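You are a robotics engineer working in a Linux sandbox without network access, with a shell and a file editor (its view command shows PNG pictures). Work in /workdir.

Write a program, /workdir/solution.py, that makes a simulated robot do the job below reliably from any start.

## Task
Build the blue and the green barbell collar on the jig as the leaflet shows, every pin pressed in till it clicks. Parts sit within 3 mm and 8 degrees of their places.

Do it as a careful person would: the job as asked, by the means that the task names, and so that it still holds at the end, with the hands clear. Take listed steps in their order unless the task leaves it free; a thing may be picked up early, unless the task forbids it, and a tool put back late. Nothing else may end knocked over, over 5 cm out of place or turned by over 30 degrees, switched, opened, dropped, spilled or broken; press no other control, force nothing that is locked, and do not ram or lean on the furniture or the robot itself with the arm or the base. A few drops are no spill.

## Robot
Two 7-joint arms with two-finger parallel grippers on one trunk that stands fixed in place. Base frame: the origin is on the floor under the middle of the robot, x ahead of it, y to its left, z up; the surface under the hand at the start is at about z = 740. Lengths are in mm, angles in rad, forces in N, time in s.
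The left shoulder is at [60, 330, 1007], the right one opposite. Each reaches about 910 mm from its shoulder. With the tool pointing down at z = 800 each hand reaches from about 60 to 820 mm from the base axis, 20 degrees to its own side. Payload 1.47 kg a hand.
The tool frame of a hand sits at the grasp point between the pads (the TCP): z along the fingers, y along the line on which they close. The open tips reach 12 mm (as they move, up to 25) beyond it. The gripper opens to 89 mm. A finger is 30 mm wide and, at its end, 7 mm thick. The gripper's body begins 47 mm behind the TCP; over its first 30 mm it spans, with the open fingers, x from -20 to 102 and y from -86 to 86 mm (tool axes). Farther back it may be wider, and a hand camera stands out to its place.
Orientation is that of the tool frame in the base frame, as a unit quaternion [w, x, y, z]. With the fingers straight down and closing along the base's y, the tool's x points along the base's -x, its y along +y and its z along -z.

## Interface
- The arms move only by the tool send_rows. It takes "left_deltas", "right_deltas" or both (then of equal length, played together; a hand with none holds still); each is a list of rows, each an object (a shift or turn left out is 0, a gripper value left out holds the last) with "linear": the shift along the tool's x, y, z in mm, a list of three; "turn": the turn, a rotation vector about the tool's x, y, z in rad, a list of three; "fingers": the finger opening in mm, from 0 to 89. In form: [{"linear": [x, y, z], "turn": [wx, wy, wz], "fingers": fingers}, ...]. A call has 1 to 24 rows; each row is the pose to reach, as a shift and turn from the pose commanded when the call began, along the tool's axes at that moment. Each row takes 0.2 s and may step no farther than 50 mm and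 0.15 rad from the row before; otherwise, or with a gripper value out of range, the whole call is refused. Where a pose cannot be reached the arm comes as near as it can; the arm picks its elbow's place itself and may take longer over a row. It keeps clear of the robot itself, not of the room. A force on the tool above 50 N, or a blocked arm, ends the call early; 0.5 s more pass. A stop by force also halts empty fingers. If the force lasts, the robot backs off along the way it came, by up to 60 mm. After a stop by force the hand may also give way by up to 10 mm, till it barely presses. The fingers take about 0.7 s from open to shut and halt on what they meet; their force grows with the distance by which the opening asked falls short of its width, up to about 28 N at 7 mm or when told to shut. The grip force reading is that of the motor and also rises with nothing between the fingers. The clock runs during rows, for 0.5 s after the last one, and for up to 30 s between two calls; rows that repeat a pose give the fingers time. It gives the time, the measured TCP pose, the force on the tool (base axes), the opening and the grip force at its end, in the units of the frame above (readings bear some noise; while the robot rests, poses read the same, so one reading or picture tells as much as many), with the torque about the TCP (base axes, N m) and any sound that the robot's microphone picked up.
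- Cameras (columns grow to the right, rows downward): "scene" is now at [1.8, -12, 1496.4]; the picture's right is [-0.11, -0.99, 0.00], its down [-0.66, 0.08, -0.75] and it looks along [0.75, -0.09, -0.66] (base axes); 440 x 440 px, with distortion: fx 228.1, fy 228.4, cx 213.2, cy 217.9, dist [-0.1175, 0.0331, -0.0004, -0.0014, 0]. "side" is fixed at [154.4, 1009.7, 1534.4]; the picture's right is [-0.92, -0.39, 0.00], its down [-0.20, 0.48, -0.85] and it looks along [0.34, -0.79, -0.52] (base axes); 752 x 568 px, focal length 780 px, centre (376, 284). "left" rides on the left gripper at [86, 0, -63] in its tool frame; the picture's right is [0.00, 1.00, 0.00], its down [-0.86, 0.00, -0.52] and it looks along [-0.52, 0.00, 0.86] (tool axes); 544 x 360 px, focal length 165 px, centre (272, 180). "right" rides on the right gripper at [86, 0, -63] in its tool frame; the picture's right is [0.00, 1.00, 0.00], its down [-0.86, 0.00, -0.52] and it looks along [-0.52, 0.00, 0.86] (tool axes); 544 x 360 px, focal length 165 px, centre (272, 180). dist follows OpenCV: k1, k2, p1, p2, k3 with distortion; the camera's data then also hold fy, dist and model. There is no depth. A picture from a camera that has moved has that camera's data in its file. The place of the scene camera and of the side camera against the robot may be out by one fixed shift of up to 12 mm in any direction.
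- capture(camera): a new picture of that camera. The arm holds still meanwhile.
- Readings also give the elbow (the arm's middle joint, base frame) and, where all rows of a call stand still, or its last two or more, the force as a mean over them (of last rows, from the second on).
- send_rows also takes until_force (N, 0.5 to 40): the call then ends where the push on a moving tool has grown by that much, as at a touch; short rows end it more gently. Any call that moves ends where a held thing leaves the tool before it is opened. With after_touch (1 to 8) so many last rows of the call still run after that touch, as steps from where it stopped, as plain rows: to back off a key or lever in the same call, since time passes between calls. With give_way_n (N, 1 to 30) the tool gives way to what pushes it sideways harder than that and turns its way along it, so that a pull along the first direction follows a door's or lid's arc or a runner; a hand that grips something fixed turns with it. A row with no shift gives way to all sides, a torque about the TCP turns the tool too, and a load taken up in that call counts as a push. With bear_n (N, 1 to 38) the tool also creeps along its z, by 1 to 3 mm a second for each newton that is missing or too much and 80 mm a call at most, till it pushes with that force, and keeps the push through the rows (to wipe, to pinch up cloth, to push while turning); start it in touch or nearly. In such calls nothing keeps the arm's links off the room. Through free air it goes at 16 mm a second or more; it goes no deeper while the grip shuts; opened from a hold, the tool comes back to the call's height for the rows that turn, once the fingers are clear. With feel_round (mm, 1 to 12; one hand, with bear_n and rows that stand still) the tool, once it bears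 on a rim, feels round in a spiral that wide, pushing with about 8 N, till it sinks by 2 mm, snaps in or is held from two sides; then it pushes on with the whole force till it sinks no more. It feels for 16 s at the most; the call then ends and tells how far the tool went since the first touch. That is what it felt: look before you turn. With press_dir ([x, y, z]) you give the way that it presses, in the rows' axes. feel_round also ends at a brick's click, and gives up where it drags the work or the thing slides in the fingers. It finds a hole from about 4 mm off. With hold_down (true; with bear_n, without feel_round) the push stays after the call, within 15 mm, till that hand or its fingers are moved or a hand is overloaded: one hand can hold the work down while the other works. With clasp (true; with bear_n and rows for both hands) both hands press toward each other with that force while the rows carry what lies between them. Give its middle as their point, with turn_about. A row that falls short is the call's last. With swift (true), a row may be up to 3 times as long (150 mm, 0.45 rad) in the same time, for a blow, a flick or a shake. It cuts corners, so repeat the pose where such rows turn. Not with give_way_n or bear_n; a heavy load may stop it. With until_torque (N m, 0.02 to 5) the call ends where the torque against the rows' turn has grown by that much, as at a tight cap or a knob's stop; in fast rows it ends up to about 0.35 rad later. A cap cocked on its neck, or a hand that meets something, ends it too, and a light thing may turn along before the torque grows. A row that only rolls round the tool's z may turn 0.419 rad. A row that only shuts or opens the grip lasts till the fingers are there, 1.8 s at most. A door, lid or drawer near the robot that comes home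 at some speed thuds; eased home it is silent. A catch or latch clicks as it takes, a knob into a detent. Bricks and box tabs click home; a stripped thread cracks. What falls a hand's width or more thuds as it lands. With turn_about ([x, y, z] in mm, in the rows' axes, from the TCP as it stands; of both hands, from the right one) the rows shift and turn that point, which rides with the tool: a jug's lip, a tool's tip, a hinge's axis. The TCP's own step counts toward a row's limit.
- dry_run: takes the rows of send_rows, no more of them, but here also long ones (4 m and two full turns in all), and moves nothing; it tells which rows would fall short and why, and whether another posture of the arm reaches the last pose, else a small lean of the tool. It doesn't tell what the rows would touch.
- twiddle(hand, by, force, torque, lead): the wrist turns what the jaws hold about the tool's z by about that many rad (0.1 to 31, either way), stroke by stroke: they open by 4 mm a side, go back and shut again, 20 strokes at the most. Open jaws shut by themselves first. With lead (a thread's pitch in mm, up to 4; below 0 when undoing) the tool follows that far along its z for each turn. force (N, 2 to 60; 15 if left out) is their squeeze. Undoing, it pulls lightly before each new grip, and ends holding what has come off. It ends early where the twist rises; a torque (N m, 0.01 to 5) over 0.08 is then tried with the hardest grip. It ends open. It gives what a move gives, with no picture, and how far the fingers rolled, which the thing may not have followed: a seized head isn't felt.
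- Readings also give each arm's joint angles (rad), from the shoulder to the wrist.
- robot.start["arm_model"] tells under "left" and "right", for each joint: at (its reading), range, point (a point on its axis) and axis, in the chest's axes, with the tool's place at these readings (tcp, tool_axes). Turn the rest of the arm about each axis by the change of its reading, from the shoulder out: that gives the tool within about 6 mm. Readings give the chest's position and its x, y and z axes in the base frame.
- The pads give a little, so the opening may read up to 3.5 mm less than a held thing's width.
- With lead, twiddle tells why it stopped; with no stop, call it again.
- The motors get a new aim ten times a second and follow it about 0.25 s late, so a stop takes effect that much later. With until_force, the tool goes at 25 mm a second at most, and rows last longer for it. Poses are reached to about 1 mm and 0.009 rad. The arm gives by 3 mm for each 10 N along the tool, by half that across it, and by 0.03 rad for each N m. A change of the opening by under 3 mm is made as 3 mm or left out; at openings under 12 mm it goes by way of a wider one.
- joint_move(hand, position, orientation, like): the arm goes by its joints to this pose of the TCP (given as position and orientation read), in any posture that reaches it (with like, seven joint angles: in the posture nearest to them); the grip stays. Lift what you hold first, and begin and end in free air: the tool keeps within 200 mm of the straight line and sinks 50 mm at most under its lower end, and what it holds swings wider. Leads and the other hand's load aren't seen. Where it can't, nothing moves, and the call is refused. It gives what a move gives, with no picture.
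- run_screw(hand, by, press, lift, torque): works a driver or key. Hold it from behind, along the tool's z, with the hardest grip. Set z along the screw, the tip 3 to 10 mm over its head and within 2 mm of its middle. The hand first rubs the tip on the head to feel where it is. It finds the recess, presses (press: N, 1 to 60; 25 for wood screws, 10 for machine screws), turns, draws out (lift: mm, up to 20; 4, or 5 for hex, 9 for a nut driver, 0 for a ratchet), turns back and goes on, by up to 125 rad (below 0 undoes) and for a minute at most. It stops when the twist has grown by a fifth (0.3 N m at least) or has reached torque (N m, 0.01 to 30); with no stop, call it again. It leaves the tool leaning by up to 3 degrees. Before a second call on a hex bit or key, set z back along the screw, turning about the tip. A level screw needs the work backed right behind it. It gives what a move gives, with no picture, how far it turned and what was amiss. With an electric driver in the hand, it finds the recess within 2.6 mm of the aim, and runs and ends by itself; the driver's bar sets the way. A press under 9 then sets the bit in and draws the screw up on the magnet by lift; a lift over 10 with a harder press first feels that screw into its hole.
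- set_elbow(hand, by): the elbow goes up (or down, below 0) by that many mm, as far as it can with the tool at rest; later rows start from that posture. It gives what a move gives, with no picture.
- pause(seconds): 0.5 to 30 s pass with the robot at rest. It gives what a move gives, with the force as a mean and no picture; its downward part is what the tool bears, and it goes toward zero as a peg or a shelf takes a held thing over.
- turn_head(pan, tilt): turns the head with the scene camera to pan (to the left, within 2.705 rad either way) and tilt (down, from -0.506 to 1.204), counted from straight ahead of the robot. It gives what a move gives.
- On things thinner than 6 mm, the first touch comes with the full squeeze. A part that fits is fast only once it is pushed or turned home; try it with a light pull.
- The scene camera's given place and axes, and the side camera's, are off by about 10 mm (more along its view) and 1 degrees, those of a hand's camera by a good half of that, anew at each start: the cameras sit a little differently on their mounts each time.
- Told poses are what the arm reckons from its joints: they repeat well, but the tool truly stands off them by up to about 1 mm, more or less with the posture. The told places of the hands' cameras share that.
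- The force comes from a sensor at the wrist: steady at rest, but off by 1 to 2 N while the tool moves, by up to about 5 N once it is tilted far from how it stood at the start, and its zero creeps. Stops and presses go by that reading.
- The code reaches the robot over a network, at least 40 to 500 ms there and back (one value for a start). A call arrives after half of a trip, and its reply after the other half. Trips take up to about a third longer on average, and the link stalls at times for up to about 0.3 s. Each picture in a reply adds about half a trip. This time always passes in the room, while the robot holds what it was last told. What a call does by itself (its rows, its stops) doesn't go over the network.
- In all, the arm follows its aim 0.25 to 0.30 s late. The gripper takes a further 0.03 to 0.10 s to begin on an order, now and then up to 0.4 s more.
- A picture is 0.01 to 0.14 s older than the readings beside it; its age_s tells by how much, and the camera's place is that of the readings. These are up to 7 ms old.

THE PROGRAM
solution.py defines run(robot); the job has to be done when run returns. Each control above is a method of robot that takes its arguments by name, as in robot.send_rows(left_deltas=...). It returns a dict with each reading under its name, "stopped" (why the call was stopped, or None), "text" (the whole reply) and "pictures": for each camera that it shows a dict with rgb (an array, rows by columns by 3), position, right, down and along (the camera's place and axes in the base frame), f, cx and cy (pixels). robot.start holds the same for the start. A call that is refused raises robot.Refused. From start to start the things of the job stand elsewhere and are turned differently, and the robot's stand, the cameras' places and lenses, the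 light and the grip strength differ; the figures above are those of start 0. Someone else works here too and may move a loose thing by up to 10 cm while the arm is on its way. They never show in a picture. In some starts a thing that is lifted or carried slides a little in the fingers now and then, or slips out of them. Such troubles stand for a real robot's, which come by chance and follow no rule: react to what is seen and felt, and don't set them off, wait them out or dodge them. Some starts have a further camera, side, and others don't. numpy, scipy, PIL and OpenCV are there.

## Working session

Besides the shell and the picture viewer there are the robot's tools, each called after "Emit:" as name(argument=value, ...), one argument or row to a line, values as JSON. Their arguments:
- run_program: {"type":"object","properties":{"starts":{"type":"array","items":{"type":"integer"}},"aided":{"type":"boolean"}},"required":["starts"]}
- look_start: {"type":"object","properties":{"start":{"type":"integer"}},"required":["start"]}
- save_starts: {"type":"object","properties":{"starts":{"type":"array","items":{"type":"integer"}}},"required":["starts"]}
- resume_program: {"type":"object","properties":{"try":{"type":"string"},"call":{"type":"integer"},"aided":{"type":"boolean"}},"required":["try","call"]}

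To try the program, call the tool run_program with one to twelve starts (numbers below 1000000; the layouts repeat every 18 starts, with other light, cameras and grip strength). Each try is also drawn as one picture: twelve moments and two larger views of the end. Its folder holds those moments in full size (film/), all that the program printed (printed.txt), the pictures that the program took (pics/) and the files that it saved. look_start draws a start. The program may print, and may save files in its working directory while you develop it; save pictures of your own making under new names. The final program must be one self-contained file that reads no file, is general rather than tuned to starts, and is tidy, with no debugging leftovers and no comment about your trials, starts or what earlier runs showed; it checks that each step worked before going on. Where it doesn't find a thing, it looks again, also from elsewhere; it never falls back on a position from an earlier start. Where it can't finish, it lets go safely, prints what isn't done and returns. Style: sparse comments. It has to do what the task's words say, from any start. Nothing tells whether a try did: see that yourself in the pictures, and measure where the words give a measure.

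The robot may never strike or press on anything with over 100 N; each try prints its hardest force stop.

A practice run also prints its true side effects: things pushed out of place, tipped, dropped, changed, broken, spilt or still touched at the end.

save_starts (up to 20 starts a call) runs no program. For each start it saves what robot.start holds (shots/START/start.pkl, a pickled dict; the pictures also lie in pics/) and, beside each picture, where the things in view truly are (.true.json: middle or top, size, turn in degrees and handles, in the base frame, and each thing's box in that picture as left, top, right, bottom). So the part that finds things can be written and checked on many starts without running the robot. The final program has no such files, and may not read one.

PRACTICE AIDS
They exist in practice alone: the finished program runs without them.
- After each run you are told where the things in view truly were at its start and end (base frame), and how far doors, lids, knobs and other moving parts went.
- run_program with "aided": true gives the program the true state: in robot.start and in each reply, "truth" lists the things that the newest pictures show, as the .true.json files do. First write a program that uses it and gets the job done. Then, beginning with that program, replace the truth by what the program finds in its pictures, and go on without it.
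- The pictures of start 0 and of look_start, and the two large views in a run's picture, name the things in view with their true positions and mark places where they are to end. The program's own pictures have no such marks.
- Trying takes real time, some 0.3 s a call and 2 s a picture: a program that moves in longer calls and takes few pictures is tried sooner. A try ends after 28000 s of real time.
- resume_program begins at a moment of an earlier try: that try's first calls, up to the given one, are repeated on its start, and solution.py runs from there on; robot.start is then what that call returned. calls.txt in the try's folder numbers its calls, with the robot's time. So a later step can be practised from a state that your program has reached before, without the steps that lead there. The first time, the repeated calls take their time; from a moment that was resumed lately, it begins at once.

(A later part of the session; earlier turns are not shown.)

```bash
cd /workdir && cat src/i_job*
```

```text
# ---------------------------------------------------------------- building

# Where a pin's or a pad's tip is tried in turn, from the aim: along the fingers' faces and across them.
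PROBES = {'pin': sorted(lattice(np.arange(-3, 4) * 2.3, (0, 2, -2)), key=lambda offset: norm(offset * (1, 1.5)))[:17],
          'pad': sorted(lattice((0, 1.8, -1.8, 3.6, -3.6), (0, 1, -1)), key=lambda offset: norm(offset * (1, 1.5)))[:11]}


class Builder(Scout):
    """Takes the parts to their places."""

    def __init__(self, robot):
        super().__init__(robot)
        self.tasks, self.task, self.planner, self.misses = [], None, None, 0
        self.failures = []

    def relocate(self, view, thing):
        """Fits a loose thing to the view from above it."""
        bench = self.bench
        if thing.colour in KINDS:
            share, count = fit_pose(thing, [view], bench.things, (5, 4, 3, 2, 2), (3, 3, 1e-3, 1e-5, 1e-5, .1))
            there = share > .7 or share > .45 and bench.agreement(thing, [view]) > .5
        else:
            before = thing.middle
            share, count = fit_pose(thing, [view], bench.things, (4, 3, 2, 2), (1.5, 1.5, 1e-3, 1e-5, 1e-5, .04))
            LOG('   support', support(thing, [view], bench.things), thing.middle - before)
            there = support(thing, [view], bench.things)[0] > .22
        LOG('relocate', thing.kind, share, count, thing.middle, SHOW(view, [thing], 'pick'))
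        if not there:
            bench.loose.remove(thing)
            bench.hints[thing.colour] += [thing.middle] * (thing.colour not in KINDS)
        bench.refresh(view)
        if thing not in bench.loose:
            raise Setback(f'the {thing.kind} is no longer where it was')

    @staticmethod
    def descend(arm, tool, clearance=None):
        """Feels its way down to the pose, or on to the ground that is expected that far below it, and back up."""
        arm.settle(shift(25 * Z) @ tool, .8)
        arm.feel(-17 * Z, 4)
        if (arm.pose - tool)[2, 3] > 11:
            raise Setback('the fingers met something on the way down')
        arm.settle(shift(8 * Z) @ tool, .4)
        arm.feel(-(8 if clearance is None else 11.5 + clearance) * Z, 3, 2.5)
        LOG('   descend', (arm.pose - tool)[:3, 3])
        if (arm.pose - tool)[2, 3] > 2:
            raise Setback('the fingers met something on the way down')
        if clearance is not None:
            arm.move(shift(max(.6, clearance) * Z) @ arm.pose)

    def pick(self, plan, thing):
        arm, grip, bench = plan.arm, plan.grip, self.bench
        self.travel(arm, shift((25 if thing.kind == 'pin' else 45) * Z) @ thing.pose @ grip.tool, plan.opening, rest=2)
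        self.relocate(arm.look(), thing)
        tool = thing.pose @ grip.tool
        self.failures.append((arm, tool))
        if bench.relief(*[other for other in bench.loose if other.kind == 'pin']).room(tool, plan.opening) < 0:
            raise Setback('the fingers have no room')
        bench.loose.remove(thing)
        bench.hints[thing.colour].insert(0, thing.middle)
        lying_pad = thing.kind == 'pad' and grip.width > 10 and abs(thing.pose[2, 1]) > .98
        self.descend(arm, tool, .5 if thing.kind == 'pin' else 3.8 if lying_pad else None)
        arm.width = arm.grip(0)
        LOG('grip', thing.kind, 'gap', arm.width, 'width', grip.width, 'miss', (arm.pose - tool)[:3, 3], arm.read('force'))
        if lying_pad and abs(arm.width + grip.width - 32) < 2.5:  # the width tells that its other face is up
            thing.pose = thing.pose @ about(Y, np.r_[0 * X, np.pi * Z])
        elif not -4 < arm.width - grip.width < 2.5:
            arm.grip(plan.opening)
            raise Setback(f'the fingers did not get the {thing.kind}')
        bench.hints[thing.colour].pop(0)
        self.failures.pop()
        arm.load, arm.held = thing, inv(frame(tool[:3, :3], arm.pose[:3, 3])) @ thing.pose
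        arm.held[1, 3] = inv(grip.tool)[1, 3]
        arm.move(shift(20 * Z) @ arm.pose, stride=12)
        self.bring_in(arm)

    def bring_in(self, arm):
        """Takes a thing that was lifted near the table's edge farther in, so that it cannot fall off."""
        relief, points, pose, ways = self.bench.relief(), moved(arm.pose, self.outline(arm, [arm.gap])), arm.pose, [0 * X]
        for step in 10 * np.c_[polar(1, np.arange(0, 360, 15)), np.zeros(24)]:
            ways += itertools.takewhile(lambda way: relief.above(points + way) > 5 and arm.strain(shift(way) @ pose) < 2,
                                        np.outer(range(1, 13), step))
        way = max(ways, key=lambda way: min(self.bench.inset(pose[:3, 3] + way), 140) - .3 * norm(way))
        if norm(way) > 15 and arm.reaches(arm.stances([shift(way) @ pose])):
            LOG('bring in', way)
            arm.run(arm.stances([shift(way) @ pose]), stride=5, until_force=4)

    def sweep(self, sweep, thing):
        arm, bench = sweep.arm, self.bench
        self.failures.append((arm, sweep.tool))
        self.travel(arm, shift(25 * Z) @ sweep.tool, 0, sink=25)
        bench.loose.remove(thing)
        bench.hints[thing.colour].insert(0, thing.middle)
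        self.descend(arm, sweep.tool, 1.1)
        left = arm.feel(sweep.way, 7)
        LOG('swept', norm(sweep.way), left, SHOW(arm.look(), [thing], 'swept'))
        self.last = bench.hints[thing.colour][0] = thing.middle + unit(sweep.way) * max(0, norm(sweep.way) - left - 9)
        arm.move(shift(35 * Z - 6 * unit(sweep.way)) @ arm.pose)

    def inspect(self, arm, task):
        """Sees where the hand is over the jig, how the thing sits in the fingers and how its base stands."""
        if not arm.holds:
            raise Setback(f'the {arm.load.kind} has slipped')
        thing, view, fits = arm.load, arm.look(), []
        thing.pose = view.tool @ arm.held
        anchored = self.bench.anchor(view, [thing])
        arm.trust(view)
        if task.base:
            r = fit_pose(task.base.thing, [view], self.bench.things + [thing], (3, 2, 2), (.7, .7, .5, .005, .005, .015))
            LOG('   base', r, task.base.thing.middle - moved(task.base.goals[0], task.base.thing.solid.middle), np.degrees(turn_of(task.base.thing.pose @ inv(task.base.goals[0]))))
        if thing.colour in KINDS:
            spread, good, slides = (2, .7, 1.5, .02, .05, .04), .75, lattice((0, 4, -4), [0], (0, 4), [0], (0, .15, -.15), [0])
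        else:
            spread, good, slides = (1, .5, 1, .01, .02, .01), .55, np.outer((0, 3, -3, 6, -6), np.r_[arm.held[:3, 2], 0 * Z])
        for slide in slides:
            guess = about(18 * Z, slide) @ arm.held

            def put(motion):
                thing.pose = view.tool @ about(18 * Z, motion) @ guess
            share, count = adjust(put, spread, [(view, thing)], self.bench.things, (5, 4, 3, 2, 2))
            fits.append((share - .05 * bool(fits), inv(view.tool) @ thing.pose))
            if fits[0][0] > good:
                break
        share, held = max(fits, key=lambda fit: fit[0])
        change, arm.held = held @ inv(arm.held), held
        thing.pose = view.tool @ held
        LOG('inspect', thing.kind, 'anchor %.2f %d' % anchored, view.slip, 'held %.2f %d' % (share, count), len(fits), moved(change, 18 * Z) - 18 * Z, np.degrees(turn_of(change)), SHOW(view, [thing, self.bench.jig] + self.bench.fitted, 'held'))

    @staticmethod
    def release(arm):
        thing, arm.load = arm.load, None
        thing.pose = arm.pose @ arm.held
        arm.grip(arm.width + 9)
        arm.feel(20 * Z, 8)
        arm.move(shift(35 * Z) @ arm.pose, rest=2)
        return thing

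    @staticmethod
    def shed(arm):
        """Lets go of a tilted part. The lower finger turns upright as it draws back, so that the part slides off it."""
        arm.load, pose = None, arm.pose
        gap, back = arm.grip(arm.width + 14), -unit(pose[:3, 2] * (1, 1, 0))
        tip = moved(pose, np.array([0, -np.sign(pose[2, 1]) * (gap / 2 + 3), fingertip(gap)]))
        arm.run(arm.stances([about(tip, np.r_[30 * back + 3 * Z, .65 * swing(pose[:3, 2], -Z)]) @ pose]), stride=5, until_force=6)
        arm.feel(12 * back + 10 * Z, 6)
        arm.move(shift(45 * Z) @ arm.pose)

    def put_down(self, arm, pose):
        """Leaves the held thing on the table in that pose, or lets it tip over from there."""
        thing, rests = arm.load, any(rest[2, :3] @ pose[2, :3] > .999 for rest in RESTS[arm.load.kind])
        self.travel(arm, shift(12 * Z) @ pose @ inv(arm.held), sink=12)
        self.last = moved(pose, thing.solid.middle)
        short = arm.feel(-(16 if rests else 12) * Z, 3, 2.5)
        LOG('put down', short, rests, SHOW(arm.look(), [Thing(thing.kind, '', pose)], 'down'))
        if rests and thing.colour in KINDS:
            self.release(arm).pose = pose
            self.bench.loose.append(thing)
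            return
        self.bench.hints[thing.colour].insert(0, self.last)
        if rests or abs(arm.pose[2, 1]) < .4:
            self.release(arm)
        else:
            arm.move(shift(1.5 * Z) @ arm.pose)
            self.shed(arm)

    @staticmethod
    def lower(arm, goal, force):
        """Brings the held thing down to the pose, feeling its way. Returns by how much it stays above."""
        arm.feel((goal @ inv(arm.held) - arm.pose)[:3, 3], force, 3.5)
        return (arm.pose @ arm.held - goal)[2, 3]

    def seat(self, arm, task, goal):
        """Sets a jaw or a lever on its pegs or its lug."""
        hover = shift(task.aside + task.hover * Z) @ goal
        self.travel(arm, hover @ inv(arm.held), rest=2, sink=task.hover)
        self.inspect(arm, task)
        arm.settle(hover @ inv(arm.held))
        if self.lower(arm, shift(task.aside + 9 * Z) @ goal, 4) > 2:
            raise Setback('it met something on the way down')
        arm.settle(shift(9 * Z) @ goal @ inv(arm.held))
        above = self.lower(arm, shift(-3 * Z) @ goal, 5) - 3
        LOG('seat', above, (inv(goal) @ arm.pose @ arm.held)[:3, 3], arm.read('force'))
        if above > 2.5:
            raise Setback('it does not go down into its place')
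        thing = self.release(arm)
        view = arm.look()
        self.bench.anchor(view, [thing])
        thing.pose = goal
        share, count = fit_pose(thing, [view], self.bench.things, (4, 3, 2, 2), (2, 2, 1, .02, .02, .05))
        LOG('placed', share, count, thing.offset(goal), thing.middle - moved(goal, thing.solid.middle), np.degrees(turn_of(inv(goal) @ thing.pose)), SHOW(view, [thing], 'placed'))
        self.last = thing.middle
        if share < .55 or thing.offset(goal) > 3.5:
            self.bench.hints[thing.colour].insert(0, self.last)
            raise Setback('it does not sit right')
        self.accept(task, thing)

    def accept(self, task, thing):
        self.bench.fitted.append(thing)
        task.thing, task.done = thing, True

    def probe(self, arm, task, goal):
        """Tries the aim and then the places around it till the held pin or pad goes in."""
        across = unit(arm.pose[:3, 1] * (1, 1, 0))
        along, entry, height = np.cross(across, Z), task.hover - 6, task.hover
        for offset in PROBES[task.kind]:
            aim = shift(task.aside + offset @ np.array([along, across])) @ goal
            arm.settle(shift(height * Z) @ aim @ inv(arm.held))
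            proud = task.proud + self.lower(arm, shift(task.proud * Z) @ aim, 5)
            LOG('probe', offset, proud, (inv(goal) @ arm.pose @ arm.held)[:3, 3], arm.read('force'))
            if not arm.holds:
                raise Setback(f'the {task.kind} has slipped')
            if proud < entry - 6.5 and (proud > task.proud + 1 or norm(offset) < 2.5):
                return
            height = max(proud, entry) + 2.5
            arm.move(shift((height - proud) * Z) @ arm.pose, stride=8)
        raise Setback('it does not find its way in')

    def start(self, arm, task, goal):
        """Starts a pin in its hole or a pad in its dovetail."""
        self.travel(arm, shift(task.aside + task.hover * Z) @ goal @ inv(arm.held), rest=2, sink=task.hover - task.proud)
        self.inspect(arm, task)
        self.probe(arm, task, task.true_to_base(goal))
        task.thing = self.release(arm)
        self.bench.fitted.append(task.thing)

    def fingertips_to(self, points, yaws, thing, high):
        """Brings the shut fingertips of the handier arm that high over the first of the points on the thing."""
        relief, options = self.bench.relief(thing), []
        for arm, yaw, lean in itertools.product(self.arms, yaws, rad([0, 5, 10, 16])):
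            tip = turn(lean * unit(np.cross(points[0] - arm.shoulder, Z))) @ turn(rad(yaw) * Z) @ DOWN
            lift = np.minimum((15, 7), thing.solid.high[0]) @ abs(tip[2, :2])
            poses = [shift(point + lift * Z) @ tip @ shift(-fingertip(0) * Z) for point in points]
            if all(relief.above(moved(pose, BODY)) > 6 for pose in poses):
                here, there = arm.stances(poses[:1])
                cost = effort(arm, poses[0], high + 15) + shunned(arm, poses[0], self.failures) + 8 * lean
                options.append((cost + arm.waits + abs(there[5] - here[5]) / 5, arm, poses[0]))
        for cost, arm, pose in sorted(options, key=lambda option: option[0])[:8]:
            if cost < np.inf and self.can_reach(arm, [shift(high * Z) @ pose], [arm.gap, 0], high):
                self.travel(arm, shift(high * Z) @ pose, 0)
                arm.settle(shift(high * Z) @ pose, .6)
                return arm, pose
            self.failures.append((arm, pose))
        raise Setback('no arm reaches there')

    def press(self, task):
        """Pushes the started pin or pad home with the shut fingertips."""
        thing, goal = task.thing, task.true_to_base(task.goals[0])
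        top = moved(goal, np.array([0, thing.kind == 'pad', thing.solid.high[2]]))
        high = moved(thing.pose, thing.solid.hull)[:, 2].max() - top[2] + 8
        yaws = range(0, 360, 15) if thing.kind == 'pin' else bearing(goal[:3, 0]) + np.array([0, 180])
        arm, pose = self.fingertips_to([top], yaws, thing, high)
        clicks = self.link.clicks
        arm.feel(-(high + 6) * Z, 3)
        proud = (arm.pose - pose)[2, 3]
        LOG('touch', (arm.pose - pose)[:3, 3])
        there = proud > -4
        if there and (thing.kind == 'pin' or proud > 0):
            proud -= arm.press(proud + 3, 40 if thing.kind == 'pin' or proud > 1.5 else 12)
        arm.move(shift(30 * Z) @ arm.pose)
        thing.pose = shift(max(proud, 0) * Z) @ goal
        LOG('pressed', proud, self.link.clicks - clicks)
        if not there or thing.kind == 'pad' and not self.pad_shows(arm, task):
            self.bench.fitted.remove(thing)
            self.last, task.thing = top, None
            raise Setback(f'the {thing.kind} is not where it was put')
        task.done = self.link.clicks > clicks or thing.kind == 'pad' and proud < 1.5
        if not task.done:
            raise Setback('it does not go home')

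    def pad_shows(self, arm, task):
        """Whether the pad covers the jaw's inside, as seen from across the collar."""
        target = moved(task.goals[0], np.array([0, -48, TOP]))
        yaw = arm.sign * (np.degrees(stance_of(arm.pose)[5]) - bearing(target - arm.shoulder))
        views = self.look_at(arm, target, 110, yaw, 0)
        if not views:
            raise Setback('the pad cannot be seen')
        self.bench.anchor(views[0], [])
        wall = views[0].sample(task.thing, self.bench.things, task.base.colour)
        LOG('pad shows', wall.mean(), len(wall), SHOW(views[0], [task.thing], 'pad'))
        return wall.sum() < .7 * len(wall)

    def survey_collar(self, tasks):
        """Fits a collar's jaws and lever to two views of it. Returns how far each stands from its place."""
        bench, centre = self.bench, tasks[0].goals[0][:3, 3] + 30 * Z
        arm = self.nearest_arm(centre)
        views = [view for yaw in (60, 160) for view in self.look_at(arm, centre, 135, yaw, 0)]
        for view in views:
            bench.anchor(view, [])
        offs = []
        for task in tasks:
            thing = task.thing
            share, _ = fit_pose(thing, views, bench.things, (6, 4, 3, 2, 2), (2, 2, 1, .01, .01, .1))
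            offs.append(thing.offset(task.goals[0]) if share > .5 else np.inf)
            LOG('collar', task.name, share, offs[-1], thing.middle - moved(task.goals[0], thing.solid.middle), np.degrees(turn_of(inv(task.goals[0]) @ thing.pose)))
        LOG(SHOW(views[0], [task.thing for task in tasks] + bench.fitted, 'collar'))
        return offs

    def close_lever(self, task):
        """Swings a pinned lever back onto its post by its handle."""
        out = np.r_[unit(HANDLE[3] - HANDLE[2]), 0]
        spot = np.r_[HANDLE[2], 7] + 6 * out + 11.5 * np.cross(Z, out)
        start, end = moved(task.thing.pose, spot + 5 * np.cross(Z, out)), moved(task.goals[0], spot)
        yaws = bearing(task.goals[0][:3, :3] @ out) + np.array([0, 180])
        arm, pose = self.fingertips_to([start, end], yaws, task.thing, 22)
        if arm.feel(-22 * Z, 3) > 4:
            raise Setback('the fingers met something beside the lever')
        way = (end - arm.pose[:3, 3]) * (1, 1, 0)
        left = arm.feel(way, 2, 1.5)
        LOG('close lever', way, left)
        arm.move(shift(-3 * unit(way)) @ arm.pose)
        arm.move(shift(45 * Z) @ arm.pose)

    def check_seats(self):
        """Looks at the parts that sit on the jig without pins; one that has been knocked has to be fitted anew."""
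        for collar in (self.tasks[0:8:2], self.tasks[1:8:2]):
            tasks = [task for task in collar if task.done]
            for task, off in zip(tasks, self.survey_collar(tasks) if tasks else ()):
                if off > 4.5:
                    self.bench.fitted.remove(task.thing)
                    self.bench.hints[task.colour].append(task.thing.middle)
                    task.thing, task.done = None, False

    def finish(self):
        """Checks both collars; a lever that has swung out on its pin is closed."""
        for tasks in (self.tasks[0:8:2], self.tasks[1:8:2]):
            offs = self.survey_collar(tasks)
            for _ in range(4):
                if 2.5 < offs[-1] < np.inf:
                    try:
                        self.close_lever(tasks[-1])
                    except Setback:
                        self.recover()
                    offs = self.survey_collar(tasks)
            for task, off in zip(tasks, offs):
                task.done = off < 6
        if not all(task.done for task in self.tasks):
            raise Deadlock('not every part is seen in its place')

    def recover(self):
        """Gets the hands clear, and looks for a thing that has slipped from the fingers."""
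        for arm in self.arms:
            lost = None if arm.holds else arm.load
            if lost:
                LOG('LOST', arm.load.kind, arm.pose[:3, 3], arm.gap, SHOW(arm.look(), [arm.load], 'lost'))
                self.last, arm.load = arm.pose[:3, 3], None
            if arm.pose[2, 3] < self.bench.table + 110:
                with contextlib.suppress(Setback):
                    arm.feel(35 * Z, 15)
            if lost:
                self.search(self.task, 0)
            if lost and lost.colour in KINDS:
                self.nearest_part(self.task, lambda place: True)
                self.check_seats()

    def choose(self, planner, misses):
        """The best plan that the arm can follow, or a sweep if that serves better."""
        task, thing = planner.task, planner.thing
        for _ in range(16):
            plan = planner.plan(misses)
            hardship = 9 + 14 * turns_needed(thing.kind, -thing.pose[2, :3]) + 8 * (thing.colour in KINDS)
            sweep = planner.sweep() if plan is None or plan.cost > hardship else None
            if sweep and (plan is None or sweep.cost + hardship - 9 < plan.cost):
                plan, tools = sweep, [sweep.tool, shift(sweep.way) @ sweep.tool]
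            elif plan:
                tools = [thing.pose @ plan.grip.tool, shift(task.proud * plan.final * Z) @ plan.goal @ plan.grip.tool]
            else:
                break
            arm, above = plan.arm, [shift(40 * Z) @ tool for tool in tools]
            if not self.can_reach(arm, above[:1], [arm.gap], 40):
                self.failures.append((arm, tools[0]))
            elif not self.can_reach(arm, above, [arm.gap], 40):
                self.failures.append((arm, tools[0] if plan is sweep else plan.goal @ plan.grip.tool))
            else:
                return plan
        self.tries += [thing.middle] * 2
        raise Setback('no grip reaches its part')

    def fetch(self, task, thing, misses):
        """Takes the thing up, or else pushes it to where it can be taken."""
        self.last, self.misses, self.looks, self.planner = thing.middle, misses, [], None
        self.tries.append(thing.middle)
        if not task.base and thing.offset(task.goals[0]) < 3.5:
            self.bench.loose.remove(thing)
            self.accept(task, thing)
            return
        self.planner = Planner(self.bench, self.arms, task, thing, self.failures)
        plan = self.choose(self.planner, misses)
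        if isinstance(plan, Sweep):
            LOG('SWEEP', plan.arm.side, plan.cost, plan.way, 'lean', np.degrees(np.arccos(-plan.tool[2, 2])))
            self.sweep(plan, thing)
        else:
            LOG('PLAN', task.name, plan.arm.side, plan.cost, plan.final, 'opening', plan.opening, 'lean', np.degrees(np.arccos(-(thing.pose @ plan.grip.tool)[2, 2])), np.degrees(np.arccos(-(plan.goal @ plan.grip.tool)[2, 2])))
            self.pick(plan, thing)

    def deliver(self, arm, task):
        """Takes the held part to its goal, or else to a place where it can be gripped anew."""
        plan = self.planner.deliver(arm, self.misses)
        if plan is None:
            raise Deadlock('there is no place for its part')
        LOG('deliver', plan.cost, plan.final)
        try:
            if not plan.final:
                self.put_down(arm, plan.goal)
            elif task.base:
                self.start(arm, task, plan.goal)
            else:
                self.seat(arm, task, plan.goal)
        except OutOfReach:
            self.failures.append((arm, plan.goal @ plan.grip.tool))
        except Setback:
            self.misses += 1
            raise

    def step(self, task, clearing=False):
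        """One step towards fitting the task's part, or towards clearing such parts from behind the jig."""
        if task is not self.task:
            self.task, self.last, self.failures, self.tries = task, None, [], []
        carrier = [arm for arm in self.arms if arm.load]
        try:
            if task.thing:
                self.press(task)
            elif carrier:
                self.deliver(carrier[0], task)
            elif not clearing:
                self.fetch(task, self.find(task), 0)
            elif thing := self.nearest_part(task, lambda place: self.bench.behind_jig(place) and count_near(place, self.tries, 8) < 5):
                self.fetch(task, thing, np.inf)
            else:
                return False
        except Setback as setback:
            LOG('SETBACK', setback)
            self.recover()
        return True

    def carry_out(self, tasks):
        while task := next((task for task in tasks if not task.done), None):
            task.steps += 1
            if task.steps > 45:
                raise Deadlock('it went wrong too often')
            self.step(task)

    def build(self):
        self.prepare()
        self.tasks = list_tasks(self.bench.jig)
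        parts, first_pin = self.tasks[:8], self.tasks[8]
        for count in range(20):  # once the collars stand, the hand has no room behind them
            if count > 14 and not any(arm.load for arm in self.arms) or not self.step(first_pin, clearing=True):
                break
        self.carry_out(parts)
        self.check_seats()
        self.carry_out(parts)
        self.search(first_pin, 1)
        self.carry_out(self.tasks)
        self.finish()

    def withdraw(self):
        """Sets down whatever is still held, and takes both hands clear."""
        for arm in self.arms if self.bench else []:
            with contextlib.suppress(Setback):
                plan = arm.holds and self.planner.deliver(arm, np.inf)
                if plan:
                    self.put_down(arm, plan.goal)
            with contextlib.suppress(Setback):
                if arm.holds:
                    arm.feel((self.bench.table - arm.pose[2, 3]) * Z, 3)
                    self.release(arm)
            with contextlib.suppress(Setback):
                self.park(arm)


def run(robot):
    builder = Builder(robot)
    try:
        builder.build()
    except (Setback, Deadlock) as trouble:
        LOG(traceback.format_exc())
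        left = ', '.join(task.name for task in builder.tasks if not task.done) or 'the check of both collars'
        print(f'Stopped: {trouble}. Not done: {left if builder.tasks else "everything"}.')
    builder.withdraw()
```

```bash
cd /workdir && cat dev/log.py dev/lib.py dev/build.py; cat dev/k5.py; cat dev/pinset.py | head -60
```

```text
import pickle, time, traceback
np.set_printoptions(suppress=True, linewidth=200, precision=1)
import resource; _rec = open('views.pkl', 'wb'); _log = open('log.txt', 'w'); _t0 = time.time(); _shots = []; _links = []; _shows = []; _builders = []
def LOG(*a):
    __import__('builtins').print('%4.0f #%d' % (_links[-1].readings['clock'] if _links else 0, _links[-1].count if _links else 0), *[round(float(x), 2) if isinstance(x, (float, np.floating)) else x for x in a], file=_log, flush=True)
def SHOW(view, things, tag):
    _shows.append((view.number, view.slip.copy(), [(t.kind, t.colour, t.pose.copy()) for t in things], tag)); return 'S%d' % (len(_shows) - 1)
_li, _lc = Link.__init__, Link.call
def _init(self, robot): _li(self, robot); _links.append(self); self.count = 0
def _call(self, control, **k):
    self.count += 1; r = _lc(self, control, **k)
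    extra = [l for l in r['text'].splitlines() if not l.startswith(('left_', 'right_', 'clock', 'chest', 'head pan')) and 'as was asked' not in l and 'joints allow' not in l and l.strip()]
    if extra: LOG('   >', ' | '.join(extra)[:300])
    return r
Link.__init__, Link.call = _init, _call
_ar = Arm.reaches
def _reaches(self, chain): self.link.count += 1; return _ar(self, chain)
Arm.reaches = _reaches
_vi = View.__init__
def _view(self, arm, picture, gap):
    _vi(self, arm, picture, gap); self.number = len(_shots); _shots.append(_rec.tell()); pickle.dump((arm.side, picture, gap), _rec); _rec.flush()
    if self.number > 1: arm.link.count += 1
View.__init__ = _view
_bi = Builder.__init__
def _binit(self, robot): _bi(self, robot); _builders.append(self)
Builder.__init__ = _binit
_run = run
def run(robot):
    try: _run(robot)
    except Exception as e:
        LOG(traceback.format_exc()); print('FAILED', repr(e)[:100])
    LOG('END real', time.time() - _t0, 'rss', _rss()); _dump()
def _rss(): return resource.getrusage(resource.RUSAGE_SELF).ru_maxrss // 1024
def _dump():
    b = _builders[-1]
    out = {'arms': {a.side: (a.mount, a.offset) for a in b.arms}, 'things': [(t.kind, t.colour, t.pose) for t in b.bench.things], 'shows': _shows}
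    pickle.dump(({k: v for k, v in (_starts[0] if _starts else b.link.robot.start).items() if k != 'pictures'}, _shots, out), open('shots.pkl', 'wb'))
def _plain(t): return t and (t.kind, t.colour, t.pose.copy())
def _state(b):
    n = b.bench; r = {k: v for k, v in b.link.readings.items() if k != 'pictures'}; s = {k: v for k, v in _starts[0].items() if k != 'pictures'}
    return dict(start=s, readings=r, count=b.link.count, arms=[(a.mount, a.offset, a.bias, a.skews) for a in b.arms], jig=n.jig.pose, rack=n.rack.pose, leaflet=_plain(n.leaflet),
                loose=[_plain(t) for t in n.loose], hints=dict(n.hints), tasks=[(_plain(t.thing), t.done) for t in b.tasks])
_starts = []; print = lambda *a: (LOG('PRINT', *a), __import__('builtins').print(str(a[0])[:90])); _co = Builder.step; _states = {}; _now = [None]
def _step(self, task, clearing=False):
    if not _starts: _starts.append(self.link.robot.start)
    k = -1 if clearing else self.tasks.index(task)
    if k != _now[0]:
        _now[0] = k; _states.setdefault(k, pickle.dumps(_state(self))); pickle.dump(_states, open('states.pkl', 'wb')); LOG('TASK', k, task.name, 'real %.0f' % (time.time() - _t0), 'rss', _rss())
    _dump()
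    return _co(self, task, clearing)
Builder.step = _step
# offline access to the program's parts
import sys,pickle,glob,time,os
sys.path.insert(0,'/workdir/dev')
from rect import sheet,en
for _f in sorted(glob.glob('/workdir/src/[a-z]_*.py')): exec(compile(open(_f).read(),_f,'exec'))
np.set_printoptions(suppress=True,linewidth=200,precision=2)
class FakeRobot:
    def __init__(s,start): s.start=start
def start_of(n): return pickle.load(open(f'/workdir/shots/{n}/start.pkl','rb'))
def truth_of(n):
    import json
    out={}
    for f in glob.glob(f'/workdir/shots/{n}/pics/*.true.json'):
        for t in json.load(open(f))['things']: out[(t['name'],tuple(t['centre']))]=t
    return list(out.values())
def overlay(v,things,k=3,crop=None,mask=False,scene=None,at=None):
    im=cv2.resize(en(v.image),None,fx=k,fy=k,interpolation=cv2.INTER_CUBIC); al=[]
    if mask:
        for c in cv2.findContours(cv2.resize(v.gripper_mask(),None,fx=k,fy=k,interpolation=cv2.INTER_NEAREST),cv2.RETR_LIST,cv2.CHAIN_APPROX_NONE)[0]: cv2.polylines(im,[c],True,(0,255,255),1)
    for t in things:
        P,uv,n=v.trace(t,things if scene is None else scene,2)
        if len(P)==0: continue
        d,w=v.find_steps(uv,n,2)
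        for p,dd,ww in zip(uv,d,w):
            a=(p+.5)*k-.5; al.append(a)
            cv2.circle(im,tuple(np.round(a*8).astype(int)),7,(255,255,0) if ww>0 and abs(dd)<.7 else (255,0,0),-1,cv2.LINE_AA,3)
    if crop:
        c=(np.mean(al,0) if at is None and al else v.project(np.array(at if at is not None else things[0].middle,float))*k).astype(int); x=int(np.clip(c[0]-crop//2,0,im.shape[1]-crop)); y=int(np.clip(c[1]-crop//2,0,im.shape[0]-crop)); im=im[y:y+crop,x:x+crop]
    return im
def load_cal(n):
    d,m,J,R=pickle.load(open('/workdir/dev/cal.pkl','rb'))[n]
    st,shots=pickle.load(open(d+'/shots.pkl','rb')); L=Link(FakeRobot(st)); arms={h:Arm(L,h) for h in ('left','right')}
    for h in arms: arms[h].mount=m[h]
    V=[]
    for tag,h,pic,gap in shots: v=View(arms[h],pic,gap); v.tag=tag; V.append(v)
    jig=Thing('jig','',J); rack=Thing('rack','wood',R)
    for h in arms:
        W=[v for v in V if v.arm.side==h]
        def put(x):
            for v in W: v.slip=x.copy()
        adjust(put,[2,2,2],[(v,t) for v in W if v.tag=='cal' for t in (jig,rack)],[jig,rack],(4,2))
    V0=[View(arms[h],st['pictures'][h],89) for h in arms]
    return st,arms,V,V0,jig,rack
def plane(v,T,x0,x1,y0,y1,s):
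    g=lattice(np.arange(y1,y0,-1/s),np.arange(x0,x1,1/s),[0])[:,[1,0,2]]; n=len(np.arange(y1,y0,-1/s))
    return en(cv2.remap(v.image,np.float32(v.project(moved(T,g))).reshape(n,-1,2),None,cv2.INTER_CUBIC))

def LOG(*a): print(*[round(float(x),2) if isinstance(x,(float,np.floating)) else x for x in a])
OFF={'hinge jaw':(0,25.5),'catch jaw':(-23.7,-12.7),'lever jaw':(23.7,-12.7),'lever':(-18,-36),'pin':(0,0)}
def bench_of(n):
    if n in (0,):
        st,shots,out=pickle.load(open(f'/workdir/runs/008_start{n}/shots.pkl','rb')); L=Link(FakeRobot(st)); arms={h:Arm(L,h) for h in ('left','right')}
        V=[View(arms[h],p,g) for h,p,g in shots]
        for h in arms:
            arms[h].mount=out[h]['mount']; arms[h].offset=(out['left']['jig']-out[h]['jig'])[:3,3]
        b=Bench(out['left']['jig']); b.rack.pose=out['left']['rack']; return b,V
    st,arms,V,V0,jig,rack=load_cal(n); b=Bench(jig.pose); b.rack.pose=rack.pose
    return b,V0+V

def full_bench(n):
    b,V=bench_of(n); lp,ps=pickle.load(open('/workdir/dev/parts.pkl','rb'))[n]
    b.leaflet=Thing('leaflet','',lp); b.loose=[Thing(*p) for p in ps]+[Thing('pad','black',b.rack.pose@shift(((k-2.5)*PITCH,-.6,0))) for k in range(6)]
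    return b,V
def load_run(d):
    st,shots,out=pickle.load(open(d+'/shots.pkl','rb')); L=Link(FakeRobot(st)); arms={h:Arm(L,h) for h in ('left','right')}
    for h in arms: arms[h].mount,arms[h].offset=out['arms'][h]
    class Lazy(dict):
        def __missing__(s,k):
            r=shots[k]
            if isinstance(r,int): f=open(d+'/views.pkl','rb'); f.seek(r); r=pickle.load(f)
            h,p,g=r; s[k]=View(arms[h],p,g); return s[k]
    T=[Thing(*t) for t in out['things']]; b=Bench(T[0].pose); b.rack=T[1]; b.leaflet=T[2]; b.leaflet.colour='motley'; b.loose=T[3:]
    return b,Lazy(),out
# python dev/build.py [extra dev files...]  -> solution.py
import sys,glob
s=''.join(open(f).read() for f in sorted(glob.glob('/workdir/src/[a-z]_*.py')))
for f in sys.argv[1:]: s+='\n\n'+open(f).read()
open('/workdir/solution.py','w').write(s); compile(s,'solution.py','exec'); print(len(s.splitlines()),'lines')
exec(open('/workdir/dev/lib.py').read())
import re
ims=[]; W=[]
for d in sorted(glob.glob('/workdir/runs/020_*')):
    if not os.path.exists(d+'/shots.pkl'): continue
    b,V,out=load_run(d); seen=[]
    for l in open(d+'/log.txt'):
        m=re.match(r'.*#\d+ pin \[.*?\] \[(.*?)\] \[(.*)\] S(\d+)',l)
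        if not m: continue
        w=max(float(x) for x in re.findall(r'\((-?[\d.]+)\)',m[1])); W.append(w); k=int(m[3]); n,slip,T,tag=out['shows'][k]; T=[Thing(*t) for t in T]
        if .62<w<1.08 and all(norm(T[0].middle-s)>12 for s in seen):
            seen.append(T[0].middle); im=overlay(V[n],T,1.7,175,at=T[0].middle).copy(); cv2.putText(im,'%s S%d %.2f'%(d[-2:],k,w),(3,14),0,.45,(255,0,255),1); ims.append((w,im))
print(np.histogram(W,np.arange(0,2,.1))[0],len(ims))
sheet([i for w,i in sorted(ims,key=lambda x:x[0])],9,'/workdir/v/a.png')
exec(open('/workdir/dev/lib.py').read())
import re,io
SHOW=lambda *a:''
def cases(pats=('013','014','017','018')):
  for d in sorted(d for p in pats for d in glob.glob('/workdir/runs/'+p+'*')):
    if not os.path.exists(d+'/shots.pkl'): continue
    b,V,out=load_run(d); S=out['shows']; b.loose=[t for t in b.loose if t.kind!='pin']; last=-1
    for l in open(d+'/log.txt'):
        m=re.search(r' pin \[(.*?)\] (\[.*\]) (\[.*\]) S(\d+)',l)
        if m:
            n=S[int(m[4])][0]
            if n!=last: yield d[-11:]+' S'+m[4],b,[V[n],V[n+1]],np.array(m[1].split(),float),Thing(*S[int(m[4])][2][0])
            last=n
def quiet(f,*a):
    with contextlib.redirect_stdout(io.StringIO()) as s: r=f(*a)
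    return r,s.getvalue().replace('np.float64','')
```

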